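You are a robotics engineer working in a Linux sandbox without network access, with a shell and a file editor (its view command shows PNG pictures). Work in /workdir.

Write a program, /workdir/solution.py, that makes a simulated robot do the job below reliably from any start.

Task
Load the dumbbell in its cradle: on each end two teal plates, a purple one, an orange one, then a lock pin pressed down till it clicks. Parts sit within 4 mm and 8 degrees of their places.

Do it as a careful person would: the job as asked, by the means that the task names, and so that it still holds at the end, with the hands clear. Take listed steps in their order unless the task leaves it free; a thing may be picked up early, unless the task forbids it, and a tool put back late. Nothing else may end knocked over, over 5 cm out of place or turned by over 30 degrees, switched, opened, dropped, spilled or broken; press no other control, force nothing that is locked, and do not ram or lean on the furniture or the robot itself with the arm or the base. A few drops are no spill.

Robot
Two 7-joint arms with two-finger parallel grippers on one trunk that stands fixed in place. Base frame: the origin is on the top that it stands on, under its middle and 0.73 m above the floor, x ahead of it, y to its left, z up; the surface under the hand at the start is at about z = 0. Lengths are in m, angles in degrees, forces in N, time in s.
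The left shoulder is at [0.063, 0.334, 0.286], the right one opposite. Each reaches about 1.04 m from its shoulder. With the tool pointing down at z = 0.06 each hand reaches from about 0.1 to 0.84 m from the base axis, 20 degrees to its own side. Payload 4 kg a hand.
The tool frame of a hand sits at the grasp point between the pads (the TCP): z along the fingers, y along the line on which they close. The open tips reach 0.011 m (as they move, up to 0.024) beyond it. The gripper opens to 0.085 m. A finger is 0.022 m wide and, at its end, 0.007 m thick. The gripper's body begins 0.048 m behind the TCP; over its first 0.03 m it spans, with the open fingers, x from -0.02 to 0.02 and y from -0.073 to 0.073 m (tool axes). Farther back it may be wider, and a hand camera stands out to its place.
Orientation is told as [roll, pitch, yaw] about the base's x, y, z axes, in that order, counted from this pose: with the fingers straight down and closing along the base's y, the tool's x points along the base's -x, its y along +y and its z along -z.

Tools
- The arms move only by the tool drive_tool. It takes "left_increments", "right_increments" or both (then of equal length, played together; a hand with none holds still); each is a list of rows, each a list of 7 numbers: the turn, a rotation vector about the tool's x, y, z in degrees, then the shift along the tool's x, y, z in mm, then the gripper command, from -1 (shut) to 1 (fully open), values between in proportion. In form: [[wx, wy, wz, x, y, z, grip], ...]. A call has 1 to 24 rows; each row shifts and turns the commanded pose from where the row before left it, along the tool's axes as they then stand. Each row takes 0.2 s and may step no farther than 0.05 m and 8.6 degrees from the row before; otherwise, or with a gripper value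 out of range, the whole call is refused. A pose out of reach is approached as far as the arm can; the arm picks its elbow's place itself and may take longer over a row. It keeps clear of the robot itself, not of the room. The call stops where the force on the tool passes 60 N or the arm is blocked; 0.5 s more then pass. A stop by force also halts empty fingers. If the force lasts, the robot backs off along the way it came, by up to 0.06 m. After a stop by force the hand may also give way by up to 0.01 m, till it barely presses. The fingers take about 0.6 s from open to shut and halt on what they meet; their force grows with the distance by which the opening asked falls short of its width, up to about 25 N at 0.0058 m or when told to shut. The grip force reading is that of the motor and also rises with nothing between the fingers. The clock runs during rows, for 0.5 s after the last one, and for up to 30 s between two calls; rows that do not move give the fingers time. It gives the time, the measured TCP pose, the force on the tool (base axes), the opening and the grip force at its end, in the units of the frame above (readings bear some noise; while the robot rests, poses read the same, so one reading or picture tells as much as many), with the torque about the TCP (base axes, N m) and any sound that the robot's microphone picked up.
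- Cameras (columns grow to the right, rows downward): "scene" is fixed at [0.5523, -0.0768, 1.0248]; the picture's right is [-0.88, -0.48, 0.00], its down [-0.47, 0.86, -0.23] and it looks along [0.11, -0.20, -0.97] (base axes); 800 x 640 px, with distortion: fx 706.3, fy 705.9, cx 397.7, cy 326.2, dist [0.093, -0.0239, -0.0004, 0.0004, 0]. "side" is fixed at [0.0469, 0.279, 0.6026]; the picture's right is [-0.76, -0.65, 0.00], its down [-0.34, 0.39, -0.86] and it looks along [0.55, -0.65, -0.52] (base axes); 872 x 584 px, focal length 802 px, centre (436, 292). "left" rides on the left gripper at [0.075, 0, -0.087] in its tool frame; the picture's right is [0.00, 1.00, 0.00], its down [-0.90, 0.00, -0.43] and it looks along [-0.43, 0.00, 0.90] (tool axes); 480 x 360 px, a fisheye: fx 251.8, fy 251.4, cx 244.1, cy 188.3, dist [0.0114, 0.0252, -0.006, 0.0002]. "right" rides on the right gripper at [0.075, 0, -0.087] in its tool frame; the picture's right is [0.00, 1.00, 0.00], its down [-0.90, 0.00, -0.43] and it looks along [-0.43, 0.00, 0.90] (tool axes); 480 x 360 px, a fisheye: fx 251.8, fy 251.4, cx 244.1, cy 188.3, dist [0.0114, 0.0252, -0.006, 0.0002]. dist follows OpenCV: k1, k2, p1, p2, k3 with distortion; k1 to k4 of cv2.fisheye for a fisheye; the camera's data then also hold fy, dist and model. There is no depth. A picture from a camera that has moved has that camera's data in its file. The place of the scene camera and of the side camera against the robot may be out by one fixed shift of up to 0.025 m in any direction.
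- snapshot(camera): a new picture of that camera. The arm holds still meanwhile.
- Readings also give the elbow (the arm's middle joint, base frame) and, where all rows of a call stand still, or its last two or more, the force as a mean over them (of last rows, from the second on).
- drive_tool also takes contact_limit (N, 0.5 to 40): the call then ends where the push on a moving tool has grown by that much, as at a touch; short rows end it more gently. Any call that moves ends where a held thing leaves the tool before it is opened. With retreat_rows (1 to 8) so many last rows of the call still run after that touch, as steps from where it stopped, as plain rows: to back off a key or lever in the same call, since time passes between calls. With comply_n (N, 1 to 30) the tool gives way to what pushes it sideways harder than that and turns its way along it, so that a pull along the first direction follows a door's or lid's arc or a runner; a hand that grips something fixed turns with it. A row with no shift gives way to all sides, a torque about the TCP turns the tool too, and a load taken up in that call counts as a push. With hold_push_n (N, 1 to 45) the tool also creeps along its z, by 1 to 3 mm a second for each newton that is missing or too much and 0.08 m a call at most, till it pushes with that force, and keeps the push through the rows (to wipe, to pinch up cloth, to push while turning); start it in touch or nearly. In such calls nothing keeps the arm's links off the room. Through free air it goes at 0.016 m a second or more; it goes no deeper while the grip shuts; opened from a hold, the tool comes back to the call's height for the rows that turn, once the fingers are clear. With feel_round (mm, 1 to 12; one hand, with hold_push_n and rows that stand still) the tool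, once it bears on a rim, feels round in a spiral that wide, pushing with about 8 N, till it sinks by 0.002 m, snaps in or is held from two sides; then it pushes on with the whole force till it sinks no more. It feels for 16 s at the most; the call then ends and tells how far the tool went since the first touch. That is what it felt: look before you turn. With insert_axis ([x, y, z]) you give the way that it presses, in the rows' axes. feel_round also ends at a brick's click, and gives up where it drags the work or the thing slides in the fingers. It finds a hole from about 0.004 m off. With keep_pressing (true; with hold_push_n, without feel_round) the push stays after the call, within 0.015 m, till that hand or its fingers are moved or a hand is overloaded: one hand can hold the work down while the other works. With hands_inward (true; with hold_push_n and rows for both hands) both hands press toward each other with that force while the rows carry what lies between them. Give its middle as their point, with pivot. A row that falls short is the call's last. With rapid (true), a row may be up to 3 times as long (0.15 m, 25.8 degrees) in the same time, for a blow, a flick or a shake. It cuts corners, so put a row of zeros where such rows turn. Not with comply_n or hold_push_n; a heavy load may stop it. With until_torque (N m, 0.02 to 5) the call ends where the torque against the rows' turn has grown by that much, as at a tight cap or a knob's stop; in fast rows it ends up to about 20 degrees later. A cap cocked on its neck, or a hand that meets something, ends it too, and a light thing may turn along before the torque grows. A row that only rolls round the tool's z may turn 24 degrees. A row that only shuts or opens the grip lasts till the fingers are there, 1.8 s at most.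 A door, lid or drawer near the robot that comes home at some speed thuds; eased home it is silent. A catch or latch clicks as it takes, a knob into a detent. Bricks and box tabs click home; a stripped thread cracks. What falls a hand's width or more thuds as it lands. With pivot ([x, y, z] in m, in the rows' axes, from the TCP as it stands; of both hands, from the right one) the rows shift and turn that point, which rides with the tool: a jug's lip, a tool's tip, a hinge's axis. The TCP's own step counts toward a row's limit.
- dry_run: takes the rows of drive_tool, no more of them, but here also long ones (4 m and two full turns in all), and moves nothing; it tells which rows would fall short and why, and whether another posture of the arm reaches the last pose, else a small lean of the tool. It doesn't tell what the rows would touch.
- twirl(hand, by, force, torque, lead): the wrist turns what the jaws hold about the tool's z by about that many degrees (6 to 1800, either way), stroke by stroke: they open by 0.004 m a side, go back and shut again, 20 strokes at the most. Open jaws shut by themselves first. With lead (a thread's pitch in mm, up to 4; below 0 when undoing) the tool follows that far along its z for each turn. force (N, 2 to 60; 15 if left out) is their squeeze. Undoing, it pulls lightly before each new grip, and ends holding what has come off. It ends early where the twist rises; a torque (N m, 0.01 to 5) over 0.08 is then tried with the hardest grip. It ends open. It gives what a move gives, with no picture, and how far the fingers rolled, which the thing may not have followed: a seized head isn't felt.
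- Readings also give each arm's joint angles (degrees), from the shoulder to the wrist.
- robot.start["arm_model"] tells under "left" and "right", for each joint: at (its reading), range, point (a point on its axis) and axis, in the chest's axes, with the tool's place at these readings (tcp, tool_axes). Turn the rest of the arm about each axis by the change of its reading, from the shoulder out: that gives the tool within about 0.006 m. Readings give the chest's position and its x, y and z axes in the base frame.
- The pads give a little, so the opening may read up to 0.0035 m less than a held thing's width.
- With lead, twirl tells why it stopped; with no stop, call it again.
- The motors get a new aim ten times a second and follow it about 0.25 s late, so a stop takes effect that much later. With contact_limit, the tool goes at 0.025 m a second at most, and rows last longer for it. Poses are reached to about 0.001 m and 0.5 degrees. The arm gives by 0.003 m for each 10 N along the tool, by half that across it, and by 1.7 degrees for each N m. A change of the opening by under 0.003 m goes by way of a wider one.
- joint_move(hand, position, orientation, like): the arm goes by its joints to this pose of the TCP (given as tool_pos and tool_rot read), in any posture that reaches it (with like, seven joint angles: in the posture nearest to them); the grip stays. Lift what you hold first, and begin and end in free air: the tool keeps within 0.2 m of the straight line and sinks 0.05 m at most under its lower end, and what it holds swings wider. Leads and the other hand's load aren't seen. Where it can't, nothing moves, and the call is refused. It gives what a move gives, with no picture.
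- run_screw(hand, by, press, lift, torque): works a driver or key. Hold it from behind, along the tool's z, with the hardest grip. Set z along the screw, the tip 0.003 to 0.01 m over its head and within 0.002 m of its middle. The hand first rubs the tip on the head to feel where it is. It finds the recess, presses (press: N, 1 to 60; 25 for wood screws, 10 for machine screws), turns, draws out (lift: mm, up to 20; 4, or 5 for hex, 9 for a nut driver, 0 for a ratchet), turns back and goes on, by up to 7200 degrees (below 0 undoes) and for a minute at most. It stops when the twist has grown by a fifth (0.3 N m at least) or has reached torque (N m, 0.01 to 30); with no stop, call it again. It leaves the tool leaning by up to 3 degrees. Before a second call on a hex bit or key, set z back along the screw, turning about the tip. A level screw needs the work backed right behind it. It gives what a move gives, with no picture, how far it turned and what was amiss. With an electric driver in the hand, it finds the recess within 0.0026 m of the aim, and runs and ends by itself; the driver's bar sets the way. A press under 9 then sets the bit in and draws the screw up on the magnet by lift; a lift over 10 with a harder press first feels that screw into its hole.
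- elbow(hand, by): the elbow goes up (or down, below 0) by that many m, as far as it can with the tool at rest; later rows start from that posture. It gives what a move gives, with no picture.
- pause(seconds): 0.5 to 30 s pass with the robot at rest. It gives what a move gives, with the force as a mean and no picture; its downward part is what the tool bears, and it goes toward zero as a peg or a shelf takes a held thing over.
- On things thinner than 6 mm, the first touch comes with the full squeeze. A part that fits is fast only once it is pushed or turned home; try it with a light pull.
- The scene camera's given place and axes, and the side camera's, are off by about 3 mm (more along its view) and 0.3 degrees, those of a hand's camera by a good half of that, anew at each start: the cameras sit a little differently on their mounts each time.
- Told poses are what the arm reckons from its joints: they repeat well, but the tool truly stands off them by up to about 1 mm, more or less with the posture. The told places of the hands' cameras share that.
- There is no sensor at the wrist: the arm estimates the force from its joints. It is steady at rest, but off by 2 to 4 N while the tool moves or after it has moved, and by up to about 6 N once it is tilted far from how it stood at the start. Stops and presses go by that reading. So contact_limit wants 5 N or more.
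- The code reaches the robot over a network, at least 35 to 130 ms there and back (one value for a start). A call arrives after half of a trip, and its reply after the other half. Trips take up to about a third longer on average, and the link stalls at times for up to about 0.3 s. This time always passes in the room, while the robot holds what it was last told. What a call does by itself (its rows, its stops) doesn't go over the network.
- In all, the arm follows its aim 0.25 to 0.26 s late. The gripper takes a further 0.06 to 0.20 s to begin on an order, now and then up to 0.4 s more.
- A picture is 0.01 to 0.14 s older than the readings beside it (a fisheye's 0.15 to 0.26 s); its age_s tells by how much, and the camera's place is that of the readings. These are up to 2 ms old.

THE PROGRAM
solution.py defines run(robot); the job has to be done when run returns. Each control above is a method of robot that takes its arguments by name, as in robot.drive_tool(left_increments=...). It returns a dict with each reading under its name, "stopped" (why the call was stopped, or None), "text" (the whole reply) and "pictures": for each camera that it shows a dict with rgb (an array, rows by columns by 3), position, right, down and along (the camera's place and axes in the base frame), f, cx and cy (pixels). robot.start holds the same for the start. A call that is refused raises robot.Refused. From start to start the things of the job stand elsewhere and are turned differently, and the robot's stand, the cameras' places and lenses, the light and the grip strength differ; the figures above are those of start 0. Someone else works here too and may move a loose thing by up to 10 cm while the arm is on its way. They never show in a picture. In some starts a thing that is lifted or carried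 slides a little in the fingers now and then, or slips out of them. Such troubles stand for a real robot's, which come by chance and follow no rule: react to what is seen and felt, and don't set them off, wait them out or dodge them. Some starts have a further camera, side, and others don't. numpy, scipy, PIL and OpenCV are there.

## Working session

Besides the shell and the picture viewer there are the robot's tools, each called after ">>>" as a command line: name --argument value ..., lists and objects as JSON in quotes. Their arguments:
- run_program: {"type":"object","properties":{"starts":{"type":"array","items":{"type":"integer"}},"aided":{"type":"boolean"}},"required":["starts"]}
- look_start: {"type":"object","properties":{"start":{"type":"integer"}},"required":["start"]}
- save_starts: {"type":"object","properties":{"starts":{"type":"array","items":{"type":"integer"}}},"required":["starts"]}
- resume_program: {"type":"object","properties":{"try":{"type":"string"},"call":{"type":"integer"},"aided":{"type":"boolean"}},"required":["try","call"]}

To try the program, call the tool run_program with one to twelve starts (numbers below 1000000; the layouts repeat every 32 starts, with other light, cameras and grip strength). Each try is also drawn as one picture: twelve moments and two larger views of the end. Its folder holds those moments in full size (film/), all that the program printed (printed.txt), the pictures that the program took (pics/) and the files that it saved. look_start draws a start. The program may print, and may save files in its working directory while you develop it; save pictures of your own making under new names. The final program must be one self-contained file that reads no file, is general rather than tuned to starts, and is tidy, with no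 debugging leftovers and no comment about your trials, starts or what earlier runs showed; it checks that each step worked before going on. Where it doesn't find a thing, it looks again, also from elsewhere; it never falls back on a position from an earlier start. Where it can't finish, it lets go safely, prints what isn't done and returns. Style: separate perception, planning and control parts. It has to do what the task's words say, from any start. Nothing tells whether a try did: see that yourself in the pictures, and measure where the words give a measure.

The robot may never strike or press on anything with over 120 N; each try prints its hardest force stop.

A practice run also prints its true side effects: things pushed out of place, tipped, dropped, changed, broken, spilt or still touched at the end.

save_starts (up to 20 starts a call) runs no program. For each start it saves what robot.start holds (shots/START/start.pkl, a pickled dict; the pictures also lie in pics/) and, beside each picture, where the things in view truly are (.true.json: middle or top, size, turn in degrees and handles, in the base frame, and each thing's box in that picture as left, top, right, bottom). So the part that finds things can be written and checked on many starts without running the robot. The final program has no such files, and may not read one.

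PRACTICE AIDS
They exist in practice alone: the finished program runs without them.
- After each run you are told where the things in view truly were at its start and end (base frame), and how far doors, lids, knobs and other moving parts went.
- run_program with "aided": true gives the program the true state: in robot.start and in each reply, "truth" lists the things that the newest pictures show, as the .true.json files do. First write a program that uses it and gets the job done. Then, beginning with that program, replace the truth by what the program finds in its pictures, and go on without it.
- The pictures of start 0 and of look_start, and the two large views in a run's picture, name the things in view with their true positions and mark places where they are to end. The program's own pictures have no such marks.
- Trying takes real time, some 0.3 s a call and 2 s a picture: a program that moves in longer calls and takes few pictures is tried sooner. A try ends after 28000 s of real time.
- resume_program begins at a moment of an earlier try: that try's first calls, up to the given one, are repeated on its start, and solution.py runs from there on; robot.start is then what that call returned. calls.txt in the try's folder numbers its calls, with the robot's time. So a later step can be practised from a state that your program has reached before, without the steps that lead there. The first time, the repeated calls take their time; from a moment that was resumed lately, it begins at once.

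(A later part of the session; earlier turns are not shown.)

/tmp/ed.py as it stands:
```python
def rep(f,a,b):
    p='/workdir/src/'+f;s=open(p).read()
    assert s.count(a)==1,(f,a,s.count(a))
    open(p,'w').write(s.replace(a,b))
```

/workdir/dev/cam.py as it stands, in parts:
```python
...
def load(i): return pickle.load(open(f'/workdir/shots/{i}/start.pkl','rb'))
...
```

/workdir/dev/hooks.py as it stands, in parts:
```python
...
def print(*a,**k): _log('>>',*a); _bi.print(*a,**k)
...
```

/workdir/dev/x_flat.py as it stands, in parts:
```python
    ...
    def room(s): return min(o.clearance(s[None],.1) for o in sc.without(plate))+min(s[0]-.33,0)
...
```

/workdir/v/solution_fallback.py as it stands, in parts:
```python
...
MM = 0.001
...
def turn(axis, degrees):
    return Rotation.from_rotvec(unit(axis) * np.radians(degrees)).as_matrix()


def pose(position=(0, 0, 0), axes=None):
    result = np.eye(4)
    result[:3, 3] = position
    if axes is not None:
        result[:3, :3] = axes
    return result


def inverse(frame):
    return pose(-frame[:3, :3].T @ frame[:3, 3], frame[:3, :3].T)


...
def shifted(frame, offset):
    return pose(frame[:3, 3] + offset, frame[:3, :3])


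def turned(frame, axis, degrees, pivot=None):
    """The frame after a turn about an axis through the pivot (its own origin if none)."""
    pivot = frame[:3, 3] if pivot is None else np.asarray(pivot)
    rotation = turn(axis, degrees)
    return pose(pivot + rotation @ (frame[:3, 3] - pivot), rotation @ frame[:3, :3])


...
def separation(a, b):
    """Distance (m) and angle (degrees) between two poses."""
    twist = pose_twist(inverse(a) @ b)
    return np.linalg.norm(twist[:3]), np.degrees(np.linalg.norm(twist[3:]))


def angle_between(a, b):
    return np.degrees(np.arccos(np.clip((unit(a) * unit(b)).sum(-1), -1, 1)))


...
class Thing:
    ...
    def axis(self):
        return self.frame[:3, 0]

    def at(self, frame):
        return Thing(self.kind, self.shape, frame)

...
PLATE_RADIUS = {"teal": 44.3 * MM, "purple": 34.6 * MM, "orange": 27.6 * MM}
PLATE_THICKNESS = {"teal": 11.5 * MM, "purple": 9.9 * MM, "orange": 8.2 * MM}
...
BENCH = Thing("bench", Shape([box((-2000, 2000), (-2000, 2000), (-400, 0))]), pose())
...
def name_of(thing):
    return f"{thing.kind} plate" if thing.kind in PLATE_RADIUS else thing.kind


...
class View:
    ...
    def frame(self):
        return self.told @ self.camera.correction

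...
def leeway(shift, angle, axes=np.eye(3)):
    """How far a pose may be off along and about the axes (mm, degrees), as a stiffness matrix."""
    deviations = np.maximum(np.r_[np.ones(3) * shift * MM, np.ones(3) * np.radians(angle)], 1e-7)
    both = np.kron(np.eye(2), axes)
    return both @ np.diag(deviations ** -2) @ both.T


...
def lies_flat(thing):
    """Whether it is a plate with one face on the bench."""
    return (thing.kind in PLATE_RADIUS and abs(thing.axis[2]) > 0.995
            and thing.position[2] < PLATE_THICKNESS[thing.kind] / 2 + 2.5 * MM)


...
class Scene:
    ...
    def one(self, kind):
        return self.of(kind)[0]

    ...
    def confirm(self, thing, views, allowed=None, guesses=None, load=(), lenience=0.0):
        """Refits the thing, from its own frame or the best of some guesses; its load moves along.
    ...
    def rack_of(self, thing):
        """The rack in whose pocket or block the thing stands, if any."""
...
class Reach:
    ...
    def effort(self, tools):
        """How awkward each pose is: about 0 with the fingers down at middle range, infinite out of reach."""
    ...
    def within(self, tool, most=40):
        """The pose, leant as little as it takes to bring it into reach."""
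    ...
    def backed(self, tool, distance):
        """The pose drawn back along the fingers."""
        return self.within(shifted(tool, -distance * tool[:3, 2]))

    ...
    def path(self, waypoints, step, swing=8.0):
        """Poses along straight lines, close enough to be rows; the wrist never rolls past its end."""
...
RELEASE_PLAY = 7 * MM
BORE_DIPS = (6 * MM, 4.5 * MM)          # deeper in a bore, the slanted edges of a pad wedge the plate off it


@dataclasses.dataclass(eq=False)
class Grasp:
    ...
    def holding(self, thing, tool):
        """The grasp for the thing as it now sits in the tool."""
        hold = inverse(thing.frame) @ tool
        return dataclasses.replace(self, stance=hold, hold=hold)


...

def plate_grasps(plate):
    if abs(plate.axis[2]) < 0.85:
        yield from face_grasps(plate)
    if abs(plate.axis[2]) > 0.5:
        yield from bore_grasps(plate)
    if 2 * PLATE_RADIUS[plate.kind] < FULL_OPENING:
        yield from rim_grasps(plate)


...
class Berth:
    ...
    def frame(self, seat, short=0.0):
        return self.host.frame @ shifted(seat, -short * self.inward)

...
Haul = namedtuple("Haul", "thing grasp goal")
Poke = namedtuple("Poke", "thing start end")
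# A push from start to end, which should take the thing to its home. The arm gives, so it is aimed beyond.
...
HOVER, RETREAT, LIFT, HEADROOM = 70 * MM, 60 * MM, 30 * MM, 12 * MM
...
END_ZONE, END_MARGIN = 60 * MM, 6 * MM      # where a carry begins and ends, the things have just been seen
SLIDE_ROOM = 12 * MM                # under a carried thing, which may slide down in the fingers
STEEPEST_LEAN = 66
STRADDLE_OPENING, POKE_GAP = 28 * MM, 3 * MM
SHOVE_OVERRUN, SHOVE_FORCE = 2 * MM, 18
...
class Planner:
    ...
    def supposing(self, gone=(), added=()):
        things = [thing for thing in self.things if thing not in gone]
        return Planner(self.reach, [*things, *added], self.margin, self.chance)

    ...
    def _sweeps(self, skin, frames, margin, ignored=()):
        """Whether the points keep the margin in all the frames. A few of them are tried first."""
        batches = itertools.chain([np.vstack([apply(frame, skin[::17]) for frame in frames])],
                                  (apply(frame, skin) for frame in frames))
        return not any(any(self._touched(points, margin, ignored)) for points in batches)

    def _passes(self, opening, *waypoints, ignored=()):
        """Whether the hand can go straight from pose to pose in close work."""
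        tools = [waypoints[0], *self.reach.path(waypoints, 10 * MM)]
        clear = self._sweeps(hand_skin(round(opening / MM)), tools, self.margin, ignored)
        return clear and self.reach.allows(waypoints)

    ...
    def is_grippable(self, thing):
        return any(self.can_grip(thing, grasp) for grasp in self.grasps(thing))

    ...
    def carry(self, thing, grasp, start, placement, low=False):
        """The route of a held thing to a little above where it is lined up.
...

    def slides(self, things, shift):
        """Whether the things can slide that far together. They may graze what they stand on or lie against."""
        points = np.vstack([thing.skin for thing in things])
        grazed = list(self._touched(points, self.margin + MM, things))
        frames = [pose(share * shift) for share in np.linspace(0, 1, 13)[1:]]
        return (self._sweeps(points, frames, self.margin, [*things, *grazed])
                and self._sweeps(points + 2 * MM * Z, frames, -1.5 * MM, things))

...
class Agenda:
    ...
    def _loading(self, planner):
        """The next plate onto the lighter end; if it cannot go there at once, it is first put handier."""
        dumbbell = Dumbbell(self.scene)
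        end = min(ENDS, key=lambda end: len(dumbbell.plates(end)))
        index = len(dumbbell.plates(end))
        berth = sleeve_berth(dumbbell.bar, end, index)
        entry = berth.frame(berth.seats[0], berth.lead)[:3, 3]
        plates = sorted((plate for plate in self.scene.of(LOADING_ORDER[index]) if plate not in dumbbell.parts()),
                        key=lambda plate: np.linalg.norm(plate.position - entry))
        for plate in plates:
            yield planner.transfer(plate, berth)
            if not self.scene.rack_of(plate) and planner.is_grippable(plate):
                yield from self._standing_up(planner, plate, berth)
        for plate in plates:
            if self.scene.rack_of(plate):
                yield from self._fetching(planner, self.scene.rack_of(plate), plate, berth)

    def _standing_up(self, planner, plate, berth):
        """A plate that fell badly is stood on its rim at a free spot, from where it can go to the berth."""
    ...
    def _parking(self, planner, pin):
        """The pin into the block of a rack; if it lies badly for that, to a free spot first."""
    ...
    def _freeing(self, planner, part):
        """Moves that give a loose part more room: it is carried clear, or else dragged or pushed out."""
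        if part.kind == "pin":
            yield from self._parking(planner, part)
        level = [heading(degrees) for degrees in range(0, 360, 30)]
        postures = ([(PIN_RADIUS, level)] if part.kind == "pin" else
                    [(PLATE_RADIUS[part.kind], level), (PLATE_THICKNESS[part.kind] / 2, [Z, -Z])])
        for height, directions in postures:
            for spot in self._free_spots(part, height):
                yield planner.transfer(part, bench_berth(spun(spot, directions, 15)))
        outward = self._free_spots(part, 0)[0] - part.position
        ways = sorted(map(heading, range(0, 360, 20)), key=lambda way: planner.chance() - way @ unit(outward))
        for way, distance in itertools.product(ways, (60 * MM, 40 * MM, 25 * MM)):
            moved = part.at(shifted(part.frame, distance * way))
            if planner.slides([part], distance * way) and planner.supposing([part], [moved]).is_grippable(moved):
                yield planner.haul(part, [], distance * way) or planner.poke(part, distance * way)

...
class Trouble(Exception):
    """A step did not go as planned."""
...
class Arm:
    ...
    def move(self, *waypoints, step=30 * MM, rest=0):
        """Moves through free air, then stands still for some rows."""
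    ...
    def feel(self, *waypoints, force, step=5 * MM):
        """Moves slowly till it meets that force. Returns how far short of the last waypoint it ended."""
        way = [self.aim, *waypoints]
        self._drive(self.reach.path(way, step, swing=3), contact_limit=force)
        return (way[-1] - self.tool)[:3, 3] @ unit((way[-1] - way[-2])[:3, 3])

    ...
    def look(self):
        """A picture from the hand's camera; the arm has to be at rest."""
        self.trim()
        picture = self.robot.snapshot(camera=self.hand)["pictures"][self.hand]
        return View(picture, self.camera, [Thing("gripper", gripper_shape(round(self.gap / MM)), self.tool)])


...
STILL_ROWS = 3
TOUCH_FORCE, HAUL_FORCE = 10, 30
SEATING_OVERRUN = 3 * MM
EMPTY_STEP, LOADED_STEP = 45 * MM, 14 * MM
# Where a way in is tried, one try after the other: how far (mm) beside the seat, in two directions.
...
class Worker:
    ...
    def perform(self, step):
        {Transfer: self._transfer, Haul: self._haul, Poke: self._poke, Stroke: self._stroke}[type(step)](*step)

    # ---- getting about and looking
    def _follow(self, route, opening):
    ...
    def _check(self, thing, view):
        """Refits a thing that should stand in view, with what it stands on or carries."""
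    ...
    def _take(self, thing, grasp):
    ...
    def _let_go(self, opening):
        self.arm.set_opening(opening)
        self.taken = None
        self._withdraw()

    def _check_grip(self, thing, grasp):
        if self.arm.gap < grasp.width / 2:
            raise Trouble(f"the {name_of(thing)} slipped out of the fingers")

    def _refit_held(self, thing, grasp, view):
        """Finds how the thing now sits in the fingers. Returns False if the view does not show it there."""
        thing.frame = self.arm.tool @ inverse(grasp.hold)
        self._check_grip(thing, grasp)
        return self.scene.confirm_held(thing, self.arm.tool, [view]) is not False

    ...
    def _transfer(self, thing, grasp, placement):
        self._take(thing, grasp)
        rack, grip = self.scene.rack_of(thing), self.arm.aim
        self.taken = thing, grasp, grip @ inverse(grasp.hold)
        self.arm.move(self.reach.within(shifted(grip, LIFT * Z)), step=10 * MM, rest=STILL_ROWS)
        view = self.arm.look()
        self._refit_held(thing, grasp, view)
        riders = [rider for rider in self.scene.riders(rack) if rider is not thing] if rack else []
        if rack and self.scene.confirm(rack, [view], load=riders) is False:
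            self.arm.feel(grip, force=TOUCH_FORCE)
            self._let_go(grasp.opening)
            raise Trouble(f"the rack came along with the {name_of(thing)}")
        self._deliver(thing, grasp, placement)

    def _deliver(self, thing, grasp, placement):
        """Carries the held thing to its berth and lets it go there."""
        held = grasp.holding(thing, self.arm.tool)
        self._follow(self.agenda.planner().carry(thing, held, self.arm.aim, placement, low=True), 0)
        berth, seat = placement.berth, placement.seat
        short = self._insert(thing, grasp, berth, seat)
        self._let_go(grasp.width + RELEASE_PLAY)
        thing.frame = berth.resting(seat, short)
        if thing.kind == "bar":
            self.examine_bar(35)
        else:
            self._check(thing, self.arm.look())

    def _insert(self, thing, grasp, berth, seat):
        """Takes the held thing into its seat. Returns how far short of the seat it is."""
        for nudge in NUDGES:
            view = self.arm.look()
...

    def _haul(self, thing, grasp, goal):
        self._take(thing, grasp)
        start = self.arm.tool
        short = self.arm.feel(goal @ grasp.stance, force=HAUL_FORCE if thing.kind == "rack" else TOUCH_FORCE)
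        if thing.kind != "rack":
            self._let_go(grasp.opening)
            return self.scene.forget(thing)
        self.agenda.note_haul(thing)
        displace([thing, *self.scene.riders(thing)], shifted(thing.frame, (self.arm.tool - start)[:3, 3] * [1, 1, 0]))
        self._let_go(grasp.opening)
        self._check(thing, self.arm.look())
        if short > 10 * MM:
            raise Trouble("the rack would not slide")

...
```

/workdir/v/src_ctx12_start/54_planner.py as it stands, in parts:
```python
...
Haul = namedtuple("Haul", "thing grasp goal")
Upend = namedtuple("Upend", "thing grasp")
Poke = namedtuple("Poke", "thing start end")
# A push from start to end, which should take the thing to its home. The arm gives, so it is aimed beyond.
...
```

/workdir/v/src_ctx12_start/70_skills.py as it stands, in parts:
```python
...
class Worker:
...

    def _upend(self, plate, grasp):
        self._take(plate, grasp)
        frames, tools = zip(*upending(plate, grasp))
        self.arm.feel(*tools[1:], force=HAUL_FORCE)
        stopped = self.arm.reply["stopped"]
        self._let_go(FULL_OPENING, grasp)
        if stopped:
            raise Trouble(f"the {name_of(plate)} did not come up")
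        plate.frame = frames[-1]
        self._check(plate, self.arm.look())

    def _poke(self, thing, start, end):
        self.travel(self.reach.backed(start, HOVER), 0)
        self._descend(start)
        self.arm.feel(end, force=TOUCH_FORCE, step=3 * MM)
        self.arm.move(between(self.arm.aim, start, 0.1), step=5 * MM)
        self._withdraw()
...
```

```bash
cd /workdir && cat src/50_reach.py; cat dev/x_drop.py; cat dev/t_rec.py; cat dev/lib.py; cat dev/ed.py
```

```text
# ======================================================================================
# Planning, part 1: what the arm can reach
# ======================================================================================

DOWN = np.diag([-1.0, 1.0, -1.0])
FULL_OPENING = 0.085
CAMERA_PLACE = np.array([0.075, 0.0, -0.087])
CAMERA_SIGHT = unit([-0.43, 0.0, 0.90])


def downward(yaw, lean=(0, 0, 0)):
    """Tool axes: fingers down at this yaw, then leant by a rotation vector (degrees)."""
    return Rotation.from_rotvec(lean, degrees=True).as_matrix() @ turn(Z, yaw) @ DOWN


def lean_of(tool):
    return angle_between(-Z, tool[..., :3, 2])


def viewpoint(target, axes, distance):
    """The tool pose from which the hand's camera has the target in the middle of its picture."""
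    return pose(target - axes @ (CAMERA_PLACE + distance * CAMERA_SIGHT), axes)


class Reach:
    """The arm as a shoulder, an elbow that is up and a wrist."""

    def __init__(self, start, hand):
        model = start["arm_model"][hand]
        chest = pose(start["chest position"], np.array(start["chest axes"]).T)
        joints = apply(chest, model["point"])
        self.shoulder = np.r_[joints[0, :2], joints[1, 2]]
        self.upper = np.linalg.norm(joints[3] - joints[1])
        self.fore = np.linalg.norm(joints[5] - joints[3])
        self.hand = np.linalg.norm(apply(chest, model["tcp"]) - joints[5])
        self.limits = np.abs(model["range"]).max(1)
        self.longest = self.upper + self.fore - 9 * MM

    def span(self, tool):
        """From the shoulder to the wrist."""
        return tool[..., :3, 3] - self.hand * tool[..., :3, 2] - self.shoulder

    def effort(self, tools):
        """How awkward each pose is: about 0 with the fingers down at middle range, infinite out of reach."""
        span = self.span(tools)
        length, outward = np.linalg.norm(span, axis=-1, keepdims=True), unit(span)
        cosine = np.clip((self.upper ** 2 + length ** 2 - self.fore ** 2) / (2 * self.upper * length), -1, 1)
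        upper = self.upper * (cosine * outward + np.sqrt(1 - cosine ** 2) * unit(Z - outward[..., 2:] * outward))
        fore, fingers, length = span - upper, tools[..., :3, 2], length[..., 0]
        roll = np.maximum(*(angle_between(np.cross(a, b), tools[..., :3, 1]) for a, b in ((fingers, fore), (span, Z))))
        allowed = ((length < self.longest) & (angle_between(upper, fore) < self.limits[3] - 8)
                   & (angle_between(fore, fingers) < self.limits[5] - 4) & (roll < self.limits[6] - 30))
        effort = ((lean_of(tools) / 25) ** 2 + (np.maximum(length - self.longest + 0.04, 0) / 0.02) ** 2
                  + np.maximum(0.35 - length, 0) / 0.03 + (roll / 130) ** 8 - 0.2 * tools[..., 1, 0])
        return np.where(allowed, effort, np.inf)

    def allows(self, tools):
        return np.isfinite(self.effort(np.asarray(tools))).all()

    def within(self, tool, most=40):
        """The pose, leant as little as it takes to bring it into reach."""
        if self.allows(tool):
            return tool
        span = self.span(tool)
        way = np.sign(np.linalg.norm(span) - 0.7 * self.longest)
        leant = np.array([turned(tool, np.cross(span, Z), way * lean) for lean in range(most + 1)])
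        return leant[np.isfinite(self.effort(leant)).argmax()]

    def backed(self, tool, distance):
        """The pose drawn back along the fingers."""
        return self.within(shifted(tool, -distance * tool[:3, 2]))

    def _lean_and_yaw(self, tool):
        """The inverse of `downward`, with the yaw counted within the last joint's range."""
        lean = unit(np.cross(-Z, tool[:3, 2])) * lean_of(tool)
        level = Rotation.from_rotvec(-lean, degrees=True).as_matrix() @ tool[:3, :3] @ DOWN
        middle = bearing(self.span(tool)) + 180
        return lean, middle + wrapped(bearing(level[:, 0]) - middle)

    def path(self, waypoints, step, swing=8.0):
        """Poses along straight lines, close enough to be rows; the wrist never rolls past its end."""
        poses = []
        for start, end in zip(waypoints, waypoints[1:]):
            (lean0, yaw0), (lean1, yaw1) = self._lean_and_yaw(start), self._lean_and_yaw(end)
            if abs(wrapped(yaw1 - yaw0)) < 20:
                yaw1 = yaw0 + wrapped(yaw1 - yaw0)
            shift = end[:3, 3] - start[:3, 3]
            angle = abs(yaw1 - yaw0) + np.linalg.norm(lean1 - lean0)
            count = int(np.ceil(max(np.linalg.norm(shift) / step, angle / swing, 1e-9)))
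            poses += [pose(start[:3, 3] + share * shift,
                           downward(yaw0 + share * (yaw1 - yaw0), lean0 + share * (lean1 - lean0)))
                      for share in np.arange(1, count + 1) / count]
        return poses
# ---- emulated slip-outs (dev only) ----
_DROP={'left':None,'rng':np.random.default_rng(),'budget':{'bar':1,'plate':3,'pinbar':3,'pin':1},'p':{'bar':.5,'plate':.35,'pinbar':.7,'pin':.3}}
_t0=Worker._transfer
def _transfer_x(self,thing,grasp,placement):
    k='plate' if thing.kind in PLATE_RADIUS else 'pinbar' if thing.kind=='pin' and placement.berth.host.kind=='bar' else thing.kind
    rng=_DROP['rng'];_DROP.update(worker=self,kind=k)
    _DROP['left']=int(rng.integers(2,24 if k=='bar' else 36)) if _DROP['budget'][k] and rng.random()<_DROP['p'][k] else None
    try: return _t0(self,thing,grasp,placement)
    finally: _DROP['left']=None
Worker._transfer=_transfer_x
_d0=Arm._drive
def _drive_x(self,poses,**o):
    k=_DROP['left']
    if k is None or not _DROP['worker'].taken or self.opening>0: return _d0(self,poses,**o)
    if len(poses)<=k:
        _DROP['left']-=len(poses);return _d0(self,poses,**o)
    _DROP['left']=None;_DROP['budget'][_DROP['kind']]-=1
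    pre=max(0,k-10)
    if pre: _d0(self,poses[:pre],**o)
    batch=[self.aim,*(poses+poses[-1:]*3)[pre:k+3]];rows=[self._row(a,b) for a,b in zip(batch,batch[1:])]
    for r in rows[k-pre:]: r[6]=2*min(self.gap+.014,.085)/.085-1
    self.reply=self.robot.drive_tool(right_increments=rows,**o);self.aim=self.tool
    _log('>> DROP',_DROP['kind'],np.round(batch[k-pre][:3,3]*1e3).tolist())
    _d0(self,[self.aim]*4)
    return 'emulated slip'
Arm._drive=_drive_x
# whole recovery of the sampled drops, offline.  t_rec.py [indices | kind]
exec(open('/workdir/dev/lib.py').read())
import collections,time
D=pickle.load(open('/workdir/v/drops.pkl','rb'))
def settle(sc,t):
    for k in range(40):
        P=t.skin-[0,0,.0005]
        if min([P[:,2].min()]+[o.clearance(P,.01) for o in sc.without(t)])<0: break
        t.frame=shifted(t.frame,-.0005*Z)
def one(i):
    d=D[i];sc=scene_of(d['things']);true_foot(d['s'],sc);t=sc.things[d['which']];B=Dumbbell(sc);sc.clicked=[B.pin(e) for e in ENDS if B.pin(e)]
    ag=Agenda(Reach(load(d['s']),'right'),sc);t0=time.time();out=[];ok=False
    for n in range(7):
        st=ag.next_step()
        if st is None: out.append('NONE');break
        own='' if st[0] is t else '(%s)'%st[0].kind
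        if isinstance(st,Transfer):
            q=st.placement;st.thing.frame=q.berth.resting(q.seat,0);out.append(own+q.berth.host.kind+('%.0f'%(st.grasp.width*1e3)))
            if q.berth.host.kind=='bar' and st.thing.kind=='pin': st.thing.frame=shifted(st.thing.frame,-.01*Z);sc.clicked.append(st.thing)
            if q.berth.host.kind in('bar','rack') and st.thing is t: ok=True;break
        elif isinstance(st,Haul):
            out.append(own+'haul')
            if st[0].kind=='rack': ag.note_haul(st[0])
            displace([st[0],*(sc.riders(st[0]) if st[0].kind=='rack' else [])],st.goal);settle(sc,t)
        elif isinstance(st,Upend): out.append(own+'upend');st.thing.frame=list(upending(st.thing,st.grasp))[-1][0]
        elif isinstance(st,Poke):
            sh=(st.end-st.start)[:3,3];out.append(own+'poke%.0f@%.0f/l%.0f'%(np.linalg.norm(sh)*1e3,bearing(sh),lean_of(st.start)));st.thing.frame=shifted(st.thing.frame,sh-.003*unit(sh));settle(sc,st.thing)
        else: out.append('stroke');st.thing.frame=st.home
    return i,ok,out,time.time()-t0
def desc(i):
    d=D[i];k,f=d['things'][d['which']];c=[g for kk,g in d['things'] if kk=='cradle'][0]
    return '%d %s %s %s %.0f'%(i,k,d['mode'],((f-c)[:3,3]*1e3).round().astype(int).tolist(),bearing(f[:3,0]))
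if __name__=='__main__':
    from multiprocessing import Pool
    A=sys.argv[1:];I=[int(a) for a in A] if A and A[0].isdigit() else [i for i,d in enumerate(D) if not A or A[0] in d['mode']]
    with Pool(2) as P: O=P.map(one,I,1)
    C=collections.Counter();F=collections.Counter()
    for i,ok,out,dt in O:
        key=D[i]['mode'][:4];C[key]+=1;F[key]+=not ok
        if not ok or len(I)<40 or dt>60: print(desc(i),'OK' if ok else 'FAIL',' '.join(out),'[%.0fs]'%dt)
    print(dict(C),'fail',dict(F),'time %.0f'%sum(o[3] for o in O))
    print(collections.Counter(' '.join(x.split('@')[0].rstrip('0123456789') for x in o[2] if x[0]!='(') for o in O).most_common(14))
import sys,glob,pickle,json,os
sys.path.insert(0,'/workdir/dev')
for f in sorted(glob.glob('/workdir/src/*.py')):
    exec(compile(open(f).read(),f,'exec'))
from mont import mont
from cam import load,truth
def tool_of(st,h='right'):
    return pose(st[h+'_tool_pos'],Rotation.from_euler('xyz',st[h+'_tool_rot'],degrees=True).as_matrix()@np.diag([-1.,1,-1]))
def shots(run): return pickle.load(open(glob.glob(f'/workdir/runs/{run}*/shots.pkl')[0],'rb'))
def img(v,s=1):
    im=np.clip(v.rgb[:,:,::-1]*190,0,255).astype(np.uint8)
    return cv2.resize(im,None,fx=s,fy=s,interpolation=cv2.INTER_CUBIC) if s!=1 else im.copy()
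def dots(im,px,s,col,r=1):
    for p in px:
        if np.all(np.abs(p)<1e4): cv2.circle(im,tuple(np.round(((p+.5)*s-.5)*16).astype(int).tolist()),int(r*16),col,-1,cv2.LINE_AA,4)
def wire(im,v,t,s,col=(0,255,0),hide=True):
    for so in t.shape.solids:
        if len(so.normals)<14: P=so._along_edges(slice(None),1.5*MM)[0]
        else: P=so.outline(apply(inverse(t.frame),v.eye),1.5*MM)[0]
        P=apply(t.frame,P)
        if hide and len(P): P=P[v.sees(P,[t])]
        dots(im,v.project(P),s,col,.7)
    for sp in t.shape.spots:
        dots(im,v.project(apply(t.frame,sp.outline(apply(inverse(t.frame),v.eye),MM)[0])),s,(0,255,255),.7)
def orthov(v,frame,x0,x1,y0,y1,res=.2,grid=10):
    xs=np.arange(x0,x1,res);ys=np.arange(y1,y0,-res);A,B=np.meshgrid(xs,ys)
    px=v.project(apply(frame,np.stack([A,B,0*A],-1)*MM)).astype(np.float32)
    im=cv2.remap(img(v),px,None,cv2.INTER_CUBIC)
    im=(255*(im/255.)**.7).astype(np.uint8)
    o=im.copy()
    for g in np.arange(np.ceil(x0/grid)*grid,x1,grid):
        c=int(round((g-x0)/res));o[:,min(c,o.shape[1]-1)]=(0,255,0)
    for g in np.arange(np.ceil(y0/grid)*grid,y1,grid):
        r=int(round((y1-g)/res));o[min(r,o.shape[0]-1)]=(0,255,0)
    im=cv2.addWeighted(im,.7,o,.3,0)
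    for g in np.arange(np.ceil(x0/grid)*grid,x1,grid): cv2.putText(im,'%d'%g,(int((g-x0)/res)-8,10),0,.35,(0,255,255))
    for g in np.arange(np.ceil(y0/grid)*grid,y1,grid): cv2.putText(im,'%d'%g,(0,int((y1-g)/res)+3),0,.35,(0,255,255))
    return im
def run_shots(name): return pickle.load(open(f'/workdir/runs/{name}/shots.pkl','rb'))
def hand_views(S,cam=None):
    cam=cam or Camera()
    return [View(p,cam,[Thing('gripper',gripper_shape(round(p['state']['right_finger_gap']*1e3)),tool_of(p['state']))]) for p in S if p['cam']=='right']
KINDS={'large weight plate':'teal','medium weight plate':'purple','small weight plate':'orange','dumbbell bar':'bar','lock pin':'pin','bar rest':'rest','plate rack':'rack'}
def centre_of(t):
    return t.position+{'pin':.013*t.axis,'rest':.0185*Z,'rack':.019*Z}.get(t.kind,0)
def err_to(t,T):
    c=[x for x in T if KINDS.get(x['name'])==t.kind]
    if not c: return np.full(3,np.nan),None
    x=min(c,key=lambda x:np.linalg.norm(centre_of(t)-x['centre']));return (centre_of(t)-x['centre'])*1e3,x
def notes(name): return pickle.load(open(f'/workdir/runs/{name}/notes.pkl','rb'))
def view_of(p,corr=None):
    cam=Camera()
    if corr is not None: cam.correction=corr.copy()
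    return View(p,cam,[Thing('gripper',gripper_shape(round(p['state']['right_finger_gap']*1e3)),tool_of(p['state']))])
def scene_of(L):
    sc=Scene();sc.calibrated=True;sc.things=[make(k,f.copy()) for k,f in L];return sc
def show(v,things,others,s=2,reach=4,im=None):
    im=img(v,s) if im is None else im
    for t in things:
        o=Outline(t,v,others,reach)
        dots(im,o.pixels,s,(0,255,0),.9);dots(im,o.pixels[~o.found],s,(0,0,255),1.1);dots(im,o.targets[o.found],s,(255,0,255),.7)
    return im
def true_foot(s,sc):
    c=sc.one('cradle').frame;L=[x for x in truth(s%32) if 'leaflet' in x['name']][0]
    F=inverse(c)@pose(L['centre'],turn(Z,L['yaw']));F=F if F[0,0]>0 else turned(F,Z,180)
    F=F@pose([0,L['size'][1]/2+.005,-F[2,3]]);sc.leaflet_foot=F@pose([-F[0,3]/F[0,0],0,0])
def rep(f,a,b):
    p='/workdir/src/'+f;s=open(p).read()
    assert s.count(a)==1,(f,a,s.count(a))
    open(p,'w').write(s.replace(a,b))
```

```bash
cd /workdir && rm -rf v/src_ctx15 && cp -r src v/src_ctx15
python3 - <<'E'
exec(open('/workdir/dev/ed.py').read())
rep('52_grasps.py','''def plate_grasps(plate):
''','''def is_unwieldy(thing):
    """Whether it is a plate that can be pinched only by its bore, and is so heavy that it would twist out."""
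    return thing.kind == "teal" and abs(thing.axis[2]) > 0.85


def rising(plate, grasp):
    """Frames in which a flat plate, pinched by its bore, gets up on its rim while the bench bears it.

    It tips over the edge across from the fingers, and rolls meanwhile so that the hand stays high.
    """
    radius, half = PLATE_RADIUS[plate.kind], PLATE_THICKNESS[plate.kind] / 2
    _, closing, fingers, place = (plate.frame @ grasp.hold)[:3].T
    outward = closing * np.sign(closing @ (place - plate.position))
    hinge, edge, frames = np.cross(outward, Z), plate.position - radius * outward - half * Z, []
    for share in np.linspace(0, 1, 21):
        tip, roll = turn(hinge, 90 * share), -np.sign(fingers @ hinge) * RISING_ROLL * share
        frames.append(pose(edge - radius * np.radians(roll) * hinge + tip @ (radius * outward + half * Z),
                           tip @ turn(Z, roll) @ plate.frame[:3, :3]))
    return np.array(frames)


def plate_grasps(plate):
''')
rep('52_grasps.py','''wedge the plate off it
''','''wedge the plate off it
RISING_ROLL = 55
''')
rep('54_planner.py','''Poke = namedtuple''','''Upend = namedtuple("Upend", "thing grasp")
Poke = namedtuple''')
rep('54_planner.py','''STEEPEST_LEAN = 66
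''','''STEEPEST_LEAN, BANK = 66, 25
''')
rep('54_planner.py','''    def slides(self, things, shift):
''','''    def banked_carry(self, plate, grasp, start, placement, towards):
        """A carry that begins with the plate leant towards a place. If it slips then, it falls over and cannot roll."""
        level = np.cross(Z, plate.axis) * np.sign(plate.axis @ (towards - plate.position))
        for bank in (BANK, -BANK):
            banked = turned(start, level, bank, plate.position)
            frames = np.array(self.reach.path([start, banked], 10 * MM)) @ inverse(grasp.hold)
            if (self._passes(grasp.width, start, banked, ignored=[plate])
                    and self._sweeps(plate.shape.skin, frames, END_MARGIN, [plate])
                    and (route := self.carry(plate, grasp, banked, placement, low=True))):
                return [banked, *route]
        return None

    def upend(self, plate):
        """The easiest way to stand a flat plate on its rim, where it can be gripped by its faces."""
        ways = [(grasp, rising(plate, grasp)) for grasp in self.grasps(plate)]
        costs = [grasp.cost + self.reach.effort(frames @ grasp.hold).max() + self.chance() for grasp, frames in ways]
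        for grasp, frames in (ways[index] for index in np.argsort(costs)[:np.isfinite(costs).sum()]):
            tools, stood = frames @ grasp.hold, plate.at(frames[-1])
            if (self.can_grip(plate, grasp) and self._sweeps(plate.shape.skin, frames, self.margin, [plate, BENCH])
                    and self._passes(grasp.width, *tools, ignored=[plate])
                    and self._passes(grasp.opening, tools[-1], self.reach.backed(tools[-1], RETREAT), ignored=[plate])
                    and self.supposing([plate], [stood]).is_grippable(stood)):
                return Upend(plate, grasp)
        return None

    def slides(self, things, shift):
''')
rep('56_agenda.py','''            if not self.scene.rack_of(plate) and planner.is_grippable(plate):
                yield from self._standing_up(planner, plate, berth)
''','''            if is_unwieldy(plate):
                yield lies_flat(plate) and planner.upend(plate)
            elif not self.scene.rack_of(plate) and planner.is_grippable(plate):
                yield from self._standing_up(planner, plate, berth)
''')
rep('56_agenda.py','''        """Moves that give a loose part more room: it is carried clear, or else dragged or pushed out."""
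        if part.kind == "pin":
            yield from self._parking(planner, part)
        level =''','''        """Moves that give a loose part more room."""
        if part.kind == "pin":
            yield from self._parking(planner, part)
        means = [self._carrying_clear, self._dragging_clear]
        for moves in reversed(means) if is_unwieldy(part) else means:
            yield from moves(planner, part)

    def _carrying_clear(self, planner, part):
        level =''')
rep('56_agenda.py','''        outward = self._free_spots''','''
    def _dragging_clear(self, planner, part):
        outward = self._free_spots''')
rep('70_skills.py','''        {Transfer: self._transfer, Haul: self._haul, Poke: self._poke, Stroke: self._stroke}[type(step)](*step)
''','''        skills = {Transfer: self._transfer, Upend: self._upend, Haul: self._haul, Poke: self._poke,
                  Stroke: self._stroke}
        skills[type(step)](*step)
''')
rep('70_skills.py','''        self._take(thing, grasp)
        rack, grip = self.scene.rack_of(thing), self.arm.aim
        self.taken = thing, grasp, grip @ inverse(grasp.hold)
        self.arm.move(self.reach.within(shifted(grip, LIFT * Z)), step=10 * MM, rest=STILL_ROWS)
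        view = self.arm.look()
        self._refit_held(thing, grasp, view)
        riders = [rider for rider in self.scene.riders(rack) if rider is not thing] if rack else []
        if rack and self.scene.confirm(rack, [view], load=riders) is False:
            self.arm.feel(grip, force=TOUCH_FORCE)
            self._let_go(grasp.opening)
            raise Trouble(f"the rack came along with the {name_of(thing)}")
        self._deliver(thing, grasp, placement)

    def _deliver(self, thing, grasp, placement):
        """Carries the held thing to its berth and lets it go there."""
        held = grasp.holding(thing, self.arm.tool)
        self._follow(self.agenda.planner().carry(thing, held, self.arm.aim, placement, low=True), 0)
''','''        self._take(thing, grasp)
        rack, grip, origin = self.scene.rack_of(thing), self.arm.aim, thing.frame
        self.taken = thing, grasp, grip @ inverse(grasp.hold)
        self.arm.move(self.reach.within(shifted(grip, LIFT * Z)), step=10 * MM, rest=STILL_ROWS)
        if fault := self._fault_in_lift(thing, grasp, rack):
            self.arm.feel(grip, force=TOUCH_FORCE)
            self._let_go(grasp.opening)
            thing.frame = origin
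            raise Trouble(fault)
        self._deliver(thing, grasp, placement, banked=bool(rack) and thing.kind in SMALL_PLATES)

    def _fault_in_lift(self, thing, grasp, rack):
        """Why the lifted thing has to be set down again, if it has to."""
        view = self.arm.look()
        self._refit_held(thing, grasp, view)
        slide = separation(thing.frame, self.arm.tool @ inverse(grasp.hold))[0]
        if thing.kind in PLATE_RADIUS and slide > MOST_SLIDE:
            return f"the {name_of(thing)} slid in the fingers"
        riders = [rider for rider in self.scene.riders(rack) if rider is not thing] if rack else []
        if rack and self.scene.confirm(rack, [view], load=riders) is False:
            return f"the rack came along with the {name_of(thing)}"
        return None

    def _deliver(self, thing, grasp, placement, banked=False):
        """Carries the held thing to its berth and lets it go there."""
        planner, carried = self.agenda.planner(), (thing, grasp.holding(thing, self.arm.tool), self.arm.aim, placement)
        route = banked and planner.banked_carry(*carried, self.scene.one("cradle").position)
        self._follow(route or planner.carry(*carried, low=True), 0)
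''')
rep('70_skills.py','''    def _haul(self, thing, grasp, goal):
''','''    def _upend(self, plate, grasp):
        self._take(plate, grasp)
        self.arm.move(*rising(plate, grasp) @ grasp.hold, step=10 * MM, rest=STILL_ROWS)
        self._check_grip(plate, grasp)
        plate.frame = self.arm.tool @ inverse(grasp.hold)
        if self.scene.confirm(plate, [self.arm.look()], leeway(2, 5), lenience=0.15):
            seen = grasp.holding(plate, self.arm.tool)
            plate.frame = turned(plate.frame, np.cross(Z, plate.axis), 90 - angle_between(plate.axis, Z),
                                 plate.position * [1, 1, 0])
            plate.frame[2, 3] = PLATE_RADIUS[plate.kind]
            self.arm.move(plate.frame @ seen.hold, step=3 * MM, rest=STILL_ROWS)
        self._let_go(grasp.opening)
        self._check(plate, self.arm.look())

    def _haul(self, thing, grasp, goal):
''')
rep('70_skills.py','''SEATING_OVERRUN = 3 * MM
''','''SEATING_OVERRUN, MOST_SLIDE = 3 * MM, 10 * MM
SMALL_PLATES = ("purple", "orange")     # these roll far if they fall upright on the edge of a rack
''')
E
awk 'length>120' src/*.py; cat dev/t_plan.py; cat dev/drops.py; sed -n '/^def leeway/,/^def /p' src/*.py; grep -n "POSTURES" -A12 src/40_search.py | head -60
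```

```text
exec(open('/workdir/dev/lib.py').read())
import time
R=pickle.load(open('/workdir/v/truth_scenes.pkl','rb'))
def desc(r,t): 
    l,y=r._lean_and_yaw(t);return 'y%.0f l%.0f s%.0f'%(y,lean_of(t),np.linalg.norm(r.span(t))*1e3)
def one(a):
    s,sign=a
    sc=Scene();sc.things=[make(k,f) for k,f in R[s][0]];true_foot(s,sc)
    if not sc.of('rest'): sc.things.append(make('rest',pose([.54,-.285,0])))
    bar=sc.one('bar');t=R[s][1][0]
    if t>20: bar.frame=turned(bar.frame,bar.axis,sign*t)
    reach=Reach(load(s),'right');ag=Agenda(reach,sc);out=[];T0=time.time();here=pose([.4,-.3,.25],downward(180))
    for n in range(45):
        t0=time.time();st=None
        for m in MARGINS:
            st=next(filter(None,ag._options(ag.planner(m))),None)
            if st: break
        dt=time.time()-t0
        if st is None: break
        flag=(' M%.1f'%(m*1e3) if m<.002 else '')+(' [%.0fs]'%dt if dt>2.5 else '')
        P=ag.planner()
        if isinstance(st,Transfer):
            p=st.placement;a=st.thing.frame@st.grasp.stance;f=p.berth.frame(p.seat,p.short)
            if not P.route(here,reach.backed(a,HOVER),st.grasp.opening): flag+=' NOROUTE'
            txt='%s>%s(%s|%s sh%.0f c%.1f)'%(st.thing.kind,p.berth.host.kind,desc(reach,a),desc(reach,f@st.grasp.hold),p.short*1e3,st.grasp.cost)
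            here=reach.backed(f@st.grasp.hold,RETREAT)
            st.thing.frame=f
            if st.thing.kind=='pin' and p.berth.host.kind!='bench': st.thing.frame=p.berth.frame(p.seat,.005*(p.berth.host.kind=='bar'))
            if st.thing.kind=='bar' and Dumbbell(sc).seated: st.thing.frame=shifted(sc.one('cradle').frame,SEAT_HEIGHT*Z)
            if st.thing.kind in PLATE_RADIUS and not VERB and not flag: txt=st.thing.kind[0]+'%.0f'%(lean_of(a)/10)
            elif not VERB and not flag and max(lean_of(a),lean_of(f@st.grasp.hold))<5 and st.grasp.cost<1: txt='%s>%s'%(st.thing.kind,p.berth.host.kind)
        elif isinstance(st,Haul):
            d=st.goal[:3,3]-st.thing.position;txt='HAUL%s'%(d[:2]*1e3).round();a=st.thing.frame@st.grasp.stance
            if not P.route(here,reach.backed(a,HOVER),st.grasp.opening): flag+=' NOROUTE'
            if not ag.rack_homes: ag.rack_homes.append(st.thing.frame)
            for x in [*sc.riders(st.thing),st.thing]: x.frame=shifted(x.frame,d)
            here=reach.backed(shifted(a,d),RETREAT)
        else:
            if not P.route(here,reach.backed(st.start,HOVER),st.opening): flag+=' NOROUTE'
            D=Dumbbell(sc);here=reach.backed(st.end,HOVER);txt='.' if not flag else '.(%s)'%desc(reach,st.start)
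            for e in ENDS:
                if st.thing in D.plates(e): st.thing.frame=shifted(st.thing.frame,-e*D.looseness(e)*D.bar.axis)
                if st.thing is D.pin(e): st.thing.frame=shifted(st.thing.frame,-D.pin_rise(e)*Z);sc.clicked.append(st.thing)
        out.append(txt+flag)
    print(s,sign,'t%.0f'%(time.time()-T0),'UNDONE %s'%ag.undone()[:2] if ag.undone() else 'ok',' '.join(out),flush=True)
VERB='-v' in sys.argv
S=[int(x) for x in sys.argv[1:] if x!='-v'] or range(32)
from multiprocessing import Pool
J=[(s,g) for s in S for g in ((1,-1) if R[s][1][0]>20 else (1,))]
if len(J)==1:
    import cProfile,pstats;cProfile.run("one(J[0])","/tmp/prof");pstats.Stats("/tmp/prof").sort_stats("cumtime").print_stats(22)
else:
    with Pool(2) as P: P.map(one,J,1)
# offline sampler of dropped parts.  drops.py -> v/drops.pkl
exec(open('/workdir/dev/lib.py').read())
R=pickle.load(open('/workdir/v/truth_scenes.pkl','rb'))
def staged(s,index,end,rng):
    """index 0..3 plates, 4 pins"""
    sc=Scene();sc.things=[make(k,f.copy()) for k,f in R[s][0]];c=sc.one('cradle');bar=sc.one('bar');bar.frame=shifted(c.frame,SEAT_HEIGHT*Z)
    racks=sorted(sc.of('rack'),key=lambda r:r.position[0])
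    for p,r in zip(sc.of('pin'),racks): p.frame=pose(apply(r.frame,RACK_HOLE)+PIN_HEAD/2*Z,axes_along(-Z))
    free=sc.of(*PLATE_RADIUS)
    def take(k,e):
        p=min([p for p in free if p.kind==k],key=lambda p:np.linalg.norm(p.position-c.position-[e*.14,0,0]));free.remove(p);return p
    for i in range(min(index+1,4)):
        for e in ENDS:
            if i<index or e<end: take(LOADING_ORDER[i],e).frame=bar.frame@pose([e*plate_place(i),0,-PLATE_SAG])
    if index<4: return sc,take(LOADING_ORDER[index],end),c.position+[end*.14,0,0]
    pins=sc.of('pin');rng.shuffle(pins)
    if end>0: pins[1].frame=bar.frame@pose(pin_mouth(-1)+PIN_HEAD/2*Z,axes_along(-Z));sc.clicked=[pins[1]]
    return sc,pins[0],c.position+[end*.1055,0,0]
def clear(sc,t):
    P=t.skin;return min([P[:,2].min()]+[o.clearance(P,.01) for o in sc.without(t)])
def under(sc,t,p): return min([p[2]]+[o.clearance(p[None],.01) for o in sc.without(t)])
def sample(rng):
    s=int(rng.integers(32));index=int(rng.choice([0,1,2,3,4,4]));end=int(rng.choice([-1,1]))
    sc,t,goal=staged(s,index,end,rng);a=t.position.copy();u=np.clip(rng.uniform(-.3,1.5),0,1)
    pin=t.kind=='pin'
    for _ in range(200):
        p=a+(goal-a)*u+rng.normal(size=3)*.03
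        if p[0]<.2: continue
        if pin: axes=axes_along(heading(rng.uniform(0,360)));low=PIN_RADIUS;mode='lying'
        else:
            mode=rng.choice(['up','flat','lean'],p=[.45,.3,.25]);yaw=rng.normal()*25 if mode=='up' else rng.normal()*50+180*rng.integers(2)
            axes=axes_along(Z) if mode=='flat' else turn(Z,yaw);low=PLATE_THICKNESS[t.kind]/2 if mode=='flat' else PLATE_RADIUS[t.kind]
        for h in (0,.004,.010,.012,.019):
            t.frame=pose([p[0],p[1],h+low+.0002],axes)
            if clear(sc,t)>0 and under(sc,t,np.array([p[0],p[1],h]))<.0008: break
        else: continue
        if mode in('lying','up') and rng.random()<.5:
            d=np.cross(Z,t.axis)*rng.choice([-1,1])
            for k in range(int(rng.uniform(10,40))):
                f=t.frame;t.frame=shifted(f,.002*d)
                if clear(sc,t)<0 or under(sc,t,t.position-(low+.0002)*Z)>.0008: t.frame=f;break
        if mode=='lean':
            pivot=t.position-low*Z+PLATE_THICKNESS[t.kind]/2*t.axis;ax=np.cross(Z,t.axis);f0=t.frame
            for k in range(2,88,2):
                f=t.frame;t.frame=shifted(turned(f0,ax,k,pivot),.001*Z)
                if clear(sc,t)<0: t.frame=f;break
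            if k<10 or k>84: continue
            mode='lean%d'%k
        return dict(s=s,index=index,end=end,mode=str(mode),things=[(x.kind,x.frame) for x in sc.things],which=sc.things.index(t))
if __name__=='__main__':
    rng=np.random.default_rng(1);D=[]
    while len(D)<300:
        d=sample(rng)
        if d: D.append(d)
    pickle.dump(D,open('/workdir/v/drops.pkl','wb'))
    import collections;print(collections.Counter((d['things'][d['which']][0],d['mode'][:4]) for d in D))
def leeway(shift, angle, axes=np.eye(3)):
    """How far a pose may be off along and about the axes (mm, degrees), as a stiffness matrix."""
    deviations = np.maximum(np.r_[np.ones(3) * shift * MM, np.ones(3) * np.radians(angle)], 1e-7)
    both = np.kron(np.eye(2), axes)
    return both @ np.diag(deviations ** -2) @ both.T


def fit(things, views, leeways, others=(), reaches=(8, 5, 3, 2), camera_leeway=None):
55:POSTURES = {
56-    **dict.fromkeys(PLATE_RADIUS, [(range(5, 70, 10), attitudes((0, -35, 35, 90), 180, 20))]),
57-    "pin": [((9, 20, 33, 46, 62, 78), attitudes((0, -90, 90), 360, 20))],
58-    "bar": [((20, 32, 45, 60), attitudes([0], 180, 6)), ((35, 50, 65), attitudes((-20, 20), 180, 6))],
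59-    "cradle": [([0], attitudes([0], 180, 10))],
60-    "rack": [([0], attitudes([0], 360, 10))],
61-    "rest": [([0], attitudes([0], 180, 10))],
62-}
63-
64-
65-class Search:
66-    """Rates poses by the colours that the views show at the points of a kind's pattern."""
67-
```

```bash
cd /workdir && export OMP_NUM_THREADS=1 OPENBLAS_NUM_THREADS=1 && sed -i "s/st.thing.frame=list(upending(st.thing,st.grasp))\[-1\]\[0\]/st.thing.frame=rising(st.thing,st.grasp)[-1]/" dev/t_rec.py && I=$(python3 - <<'E'
import pickle,numpy as np
D=pickle.load(open('/workdir/v/drops.pkl','rb'))
print(' '.join(str(i) for i,d in enumerate(D) if d['things'][d['which']][0]=='teal' and abs(d['things'][d['which']][1][2,0])>.85))
E
) && echo $I && time timeout 560 python3 dev/t_rec.py $I 2>&1 | cut -c1-200
```

```text
3 33 59 64 96 105 113 121 141 150 163 167 171 178 197 206 236 240 265 273 274 295
3 teal flat [-182, 50, 6] 0 OK (teal)bar12 haul upend bar12 [15s]
33 teal lean76 [-95, 70, 19] -9 FAIL haul haul (teal)bar12 (teal)bar12 (teal)bar12 haul haul [37s]
59 teal flat [191, 10, 6] 0 OK haul upend bar12 [14s]
64 teal flat [236, -1, 6] 0 OK upend bar12 [2s]
96 teal flat [-192, 98, 6] 0 OK upend bar12 [1s]
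105 teal lean84 [102, 136, 13] 136 FAIL (teal)bar12 (rack)haul (teal)bar12 haul haul haul haul [36s]
113 teal flat [-165, 36, 6] 0 OK (teal)bar12 (teal)bar12 (rack)haul (teal)bar12 haul upend bar12 [14s]
121 teal flat [-164, 35, 6] 0 FAIL (rack)haul (teal)bar12 haul haul haul haul haul [56s]
141 teal flat [-197, 38, 6] 0 OK upend bar12 [1s]
150 teal flat [153, 73, 6] 0 OK haul haul haul haul haul upend bar12 [59s]
163 teal flat [-145, 54, 6] 0 OK (teal)bar12 (teal)bar12 (teal)bar12 haul upend bar12 [14s]
167 teal flat [171, 17, 6] 0 FAIL poke28@80/l0 poke28@-60/l30 poke28@-140/l15 poke63@-100/l0 poke63@60/l0 poke28@140/l15 poke43@100/l0 [59s]
171 teal flat [-169, 66, 6] 0 OK (teal)bar12 upend bar12 [6s]
178 teal flat [-159, -48, 6] 0 OK (teal)bar12 (teal)bar12 (rack)haul (teal)bar12 poke63@140/l0 upend bar12 [15s]
197 teal flat [178, -95, 6] 0 FAIL haul haul haul haul haul haul haul [81s]
206 teal flat [-196, 109, 6] 0 OK (rack)haul (teal)bar12 upend bar12 [9s]
236 teal lean74 [-147, 120, 20] 8 FAIL (teal)bar12 (teal)bar12 (teal)bar12 haul haul haul haul [24s]
240 teal flat [-166, 102, 6] 0 OK (teal)bar12 upend bar12 [10s]
265 teal lean82 [123, 71, 15] -142 FAIL (teal)bar12 (teal)bar12 haul haul haul haul haul [43s]
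273 teal flat [-132, 118, 6] 0 OK (rack)haul (teal)bar12 haul poke63@-100/l0 upend bar12 [27s]
274 teal flat [-157, 50, 6] 0 OK (teal)bar12 haul poke63@-120/l15 upend bar12 [25s]
295 teal flat [-141, 69, 6] 0 OK (rack)haul (teal)bar12 poke63@-140/l0 upend bar12 [19s]
{'flat': 18, 'lean': 4} fail {'flat': 3, 'lean': 4} time 564
[('upend bar', 6), ('haul upend bar', 4), ('haul haul haul haul', 3), ('haul haul haul haul haul', 2), ('poke upend bar', 2), ('haul poke upend bar', 2), ('haul haul haul haul haul upend bar', 1), ('p
real	4m45.317s
user	9m11.424s
sys	0m4.873s
```

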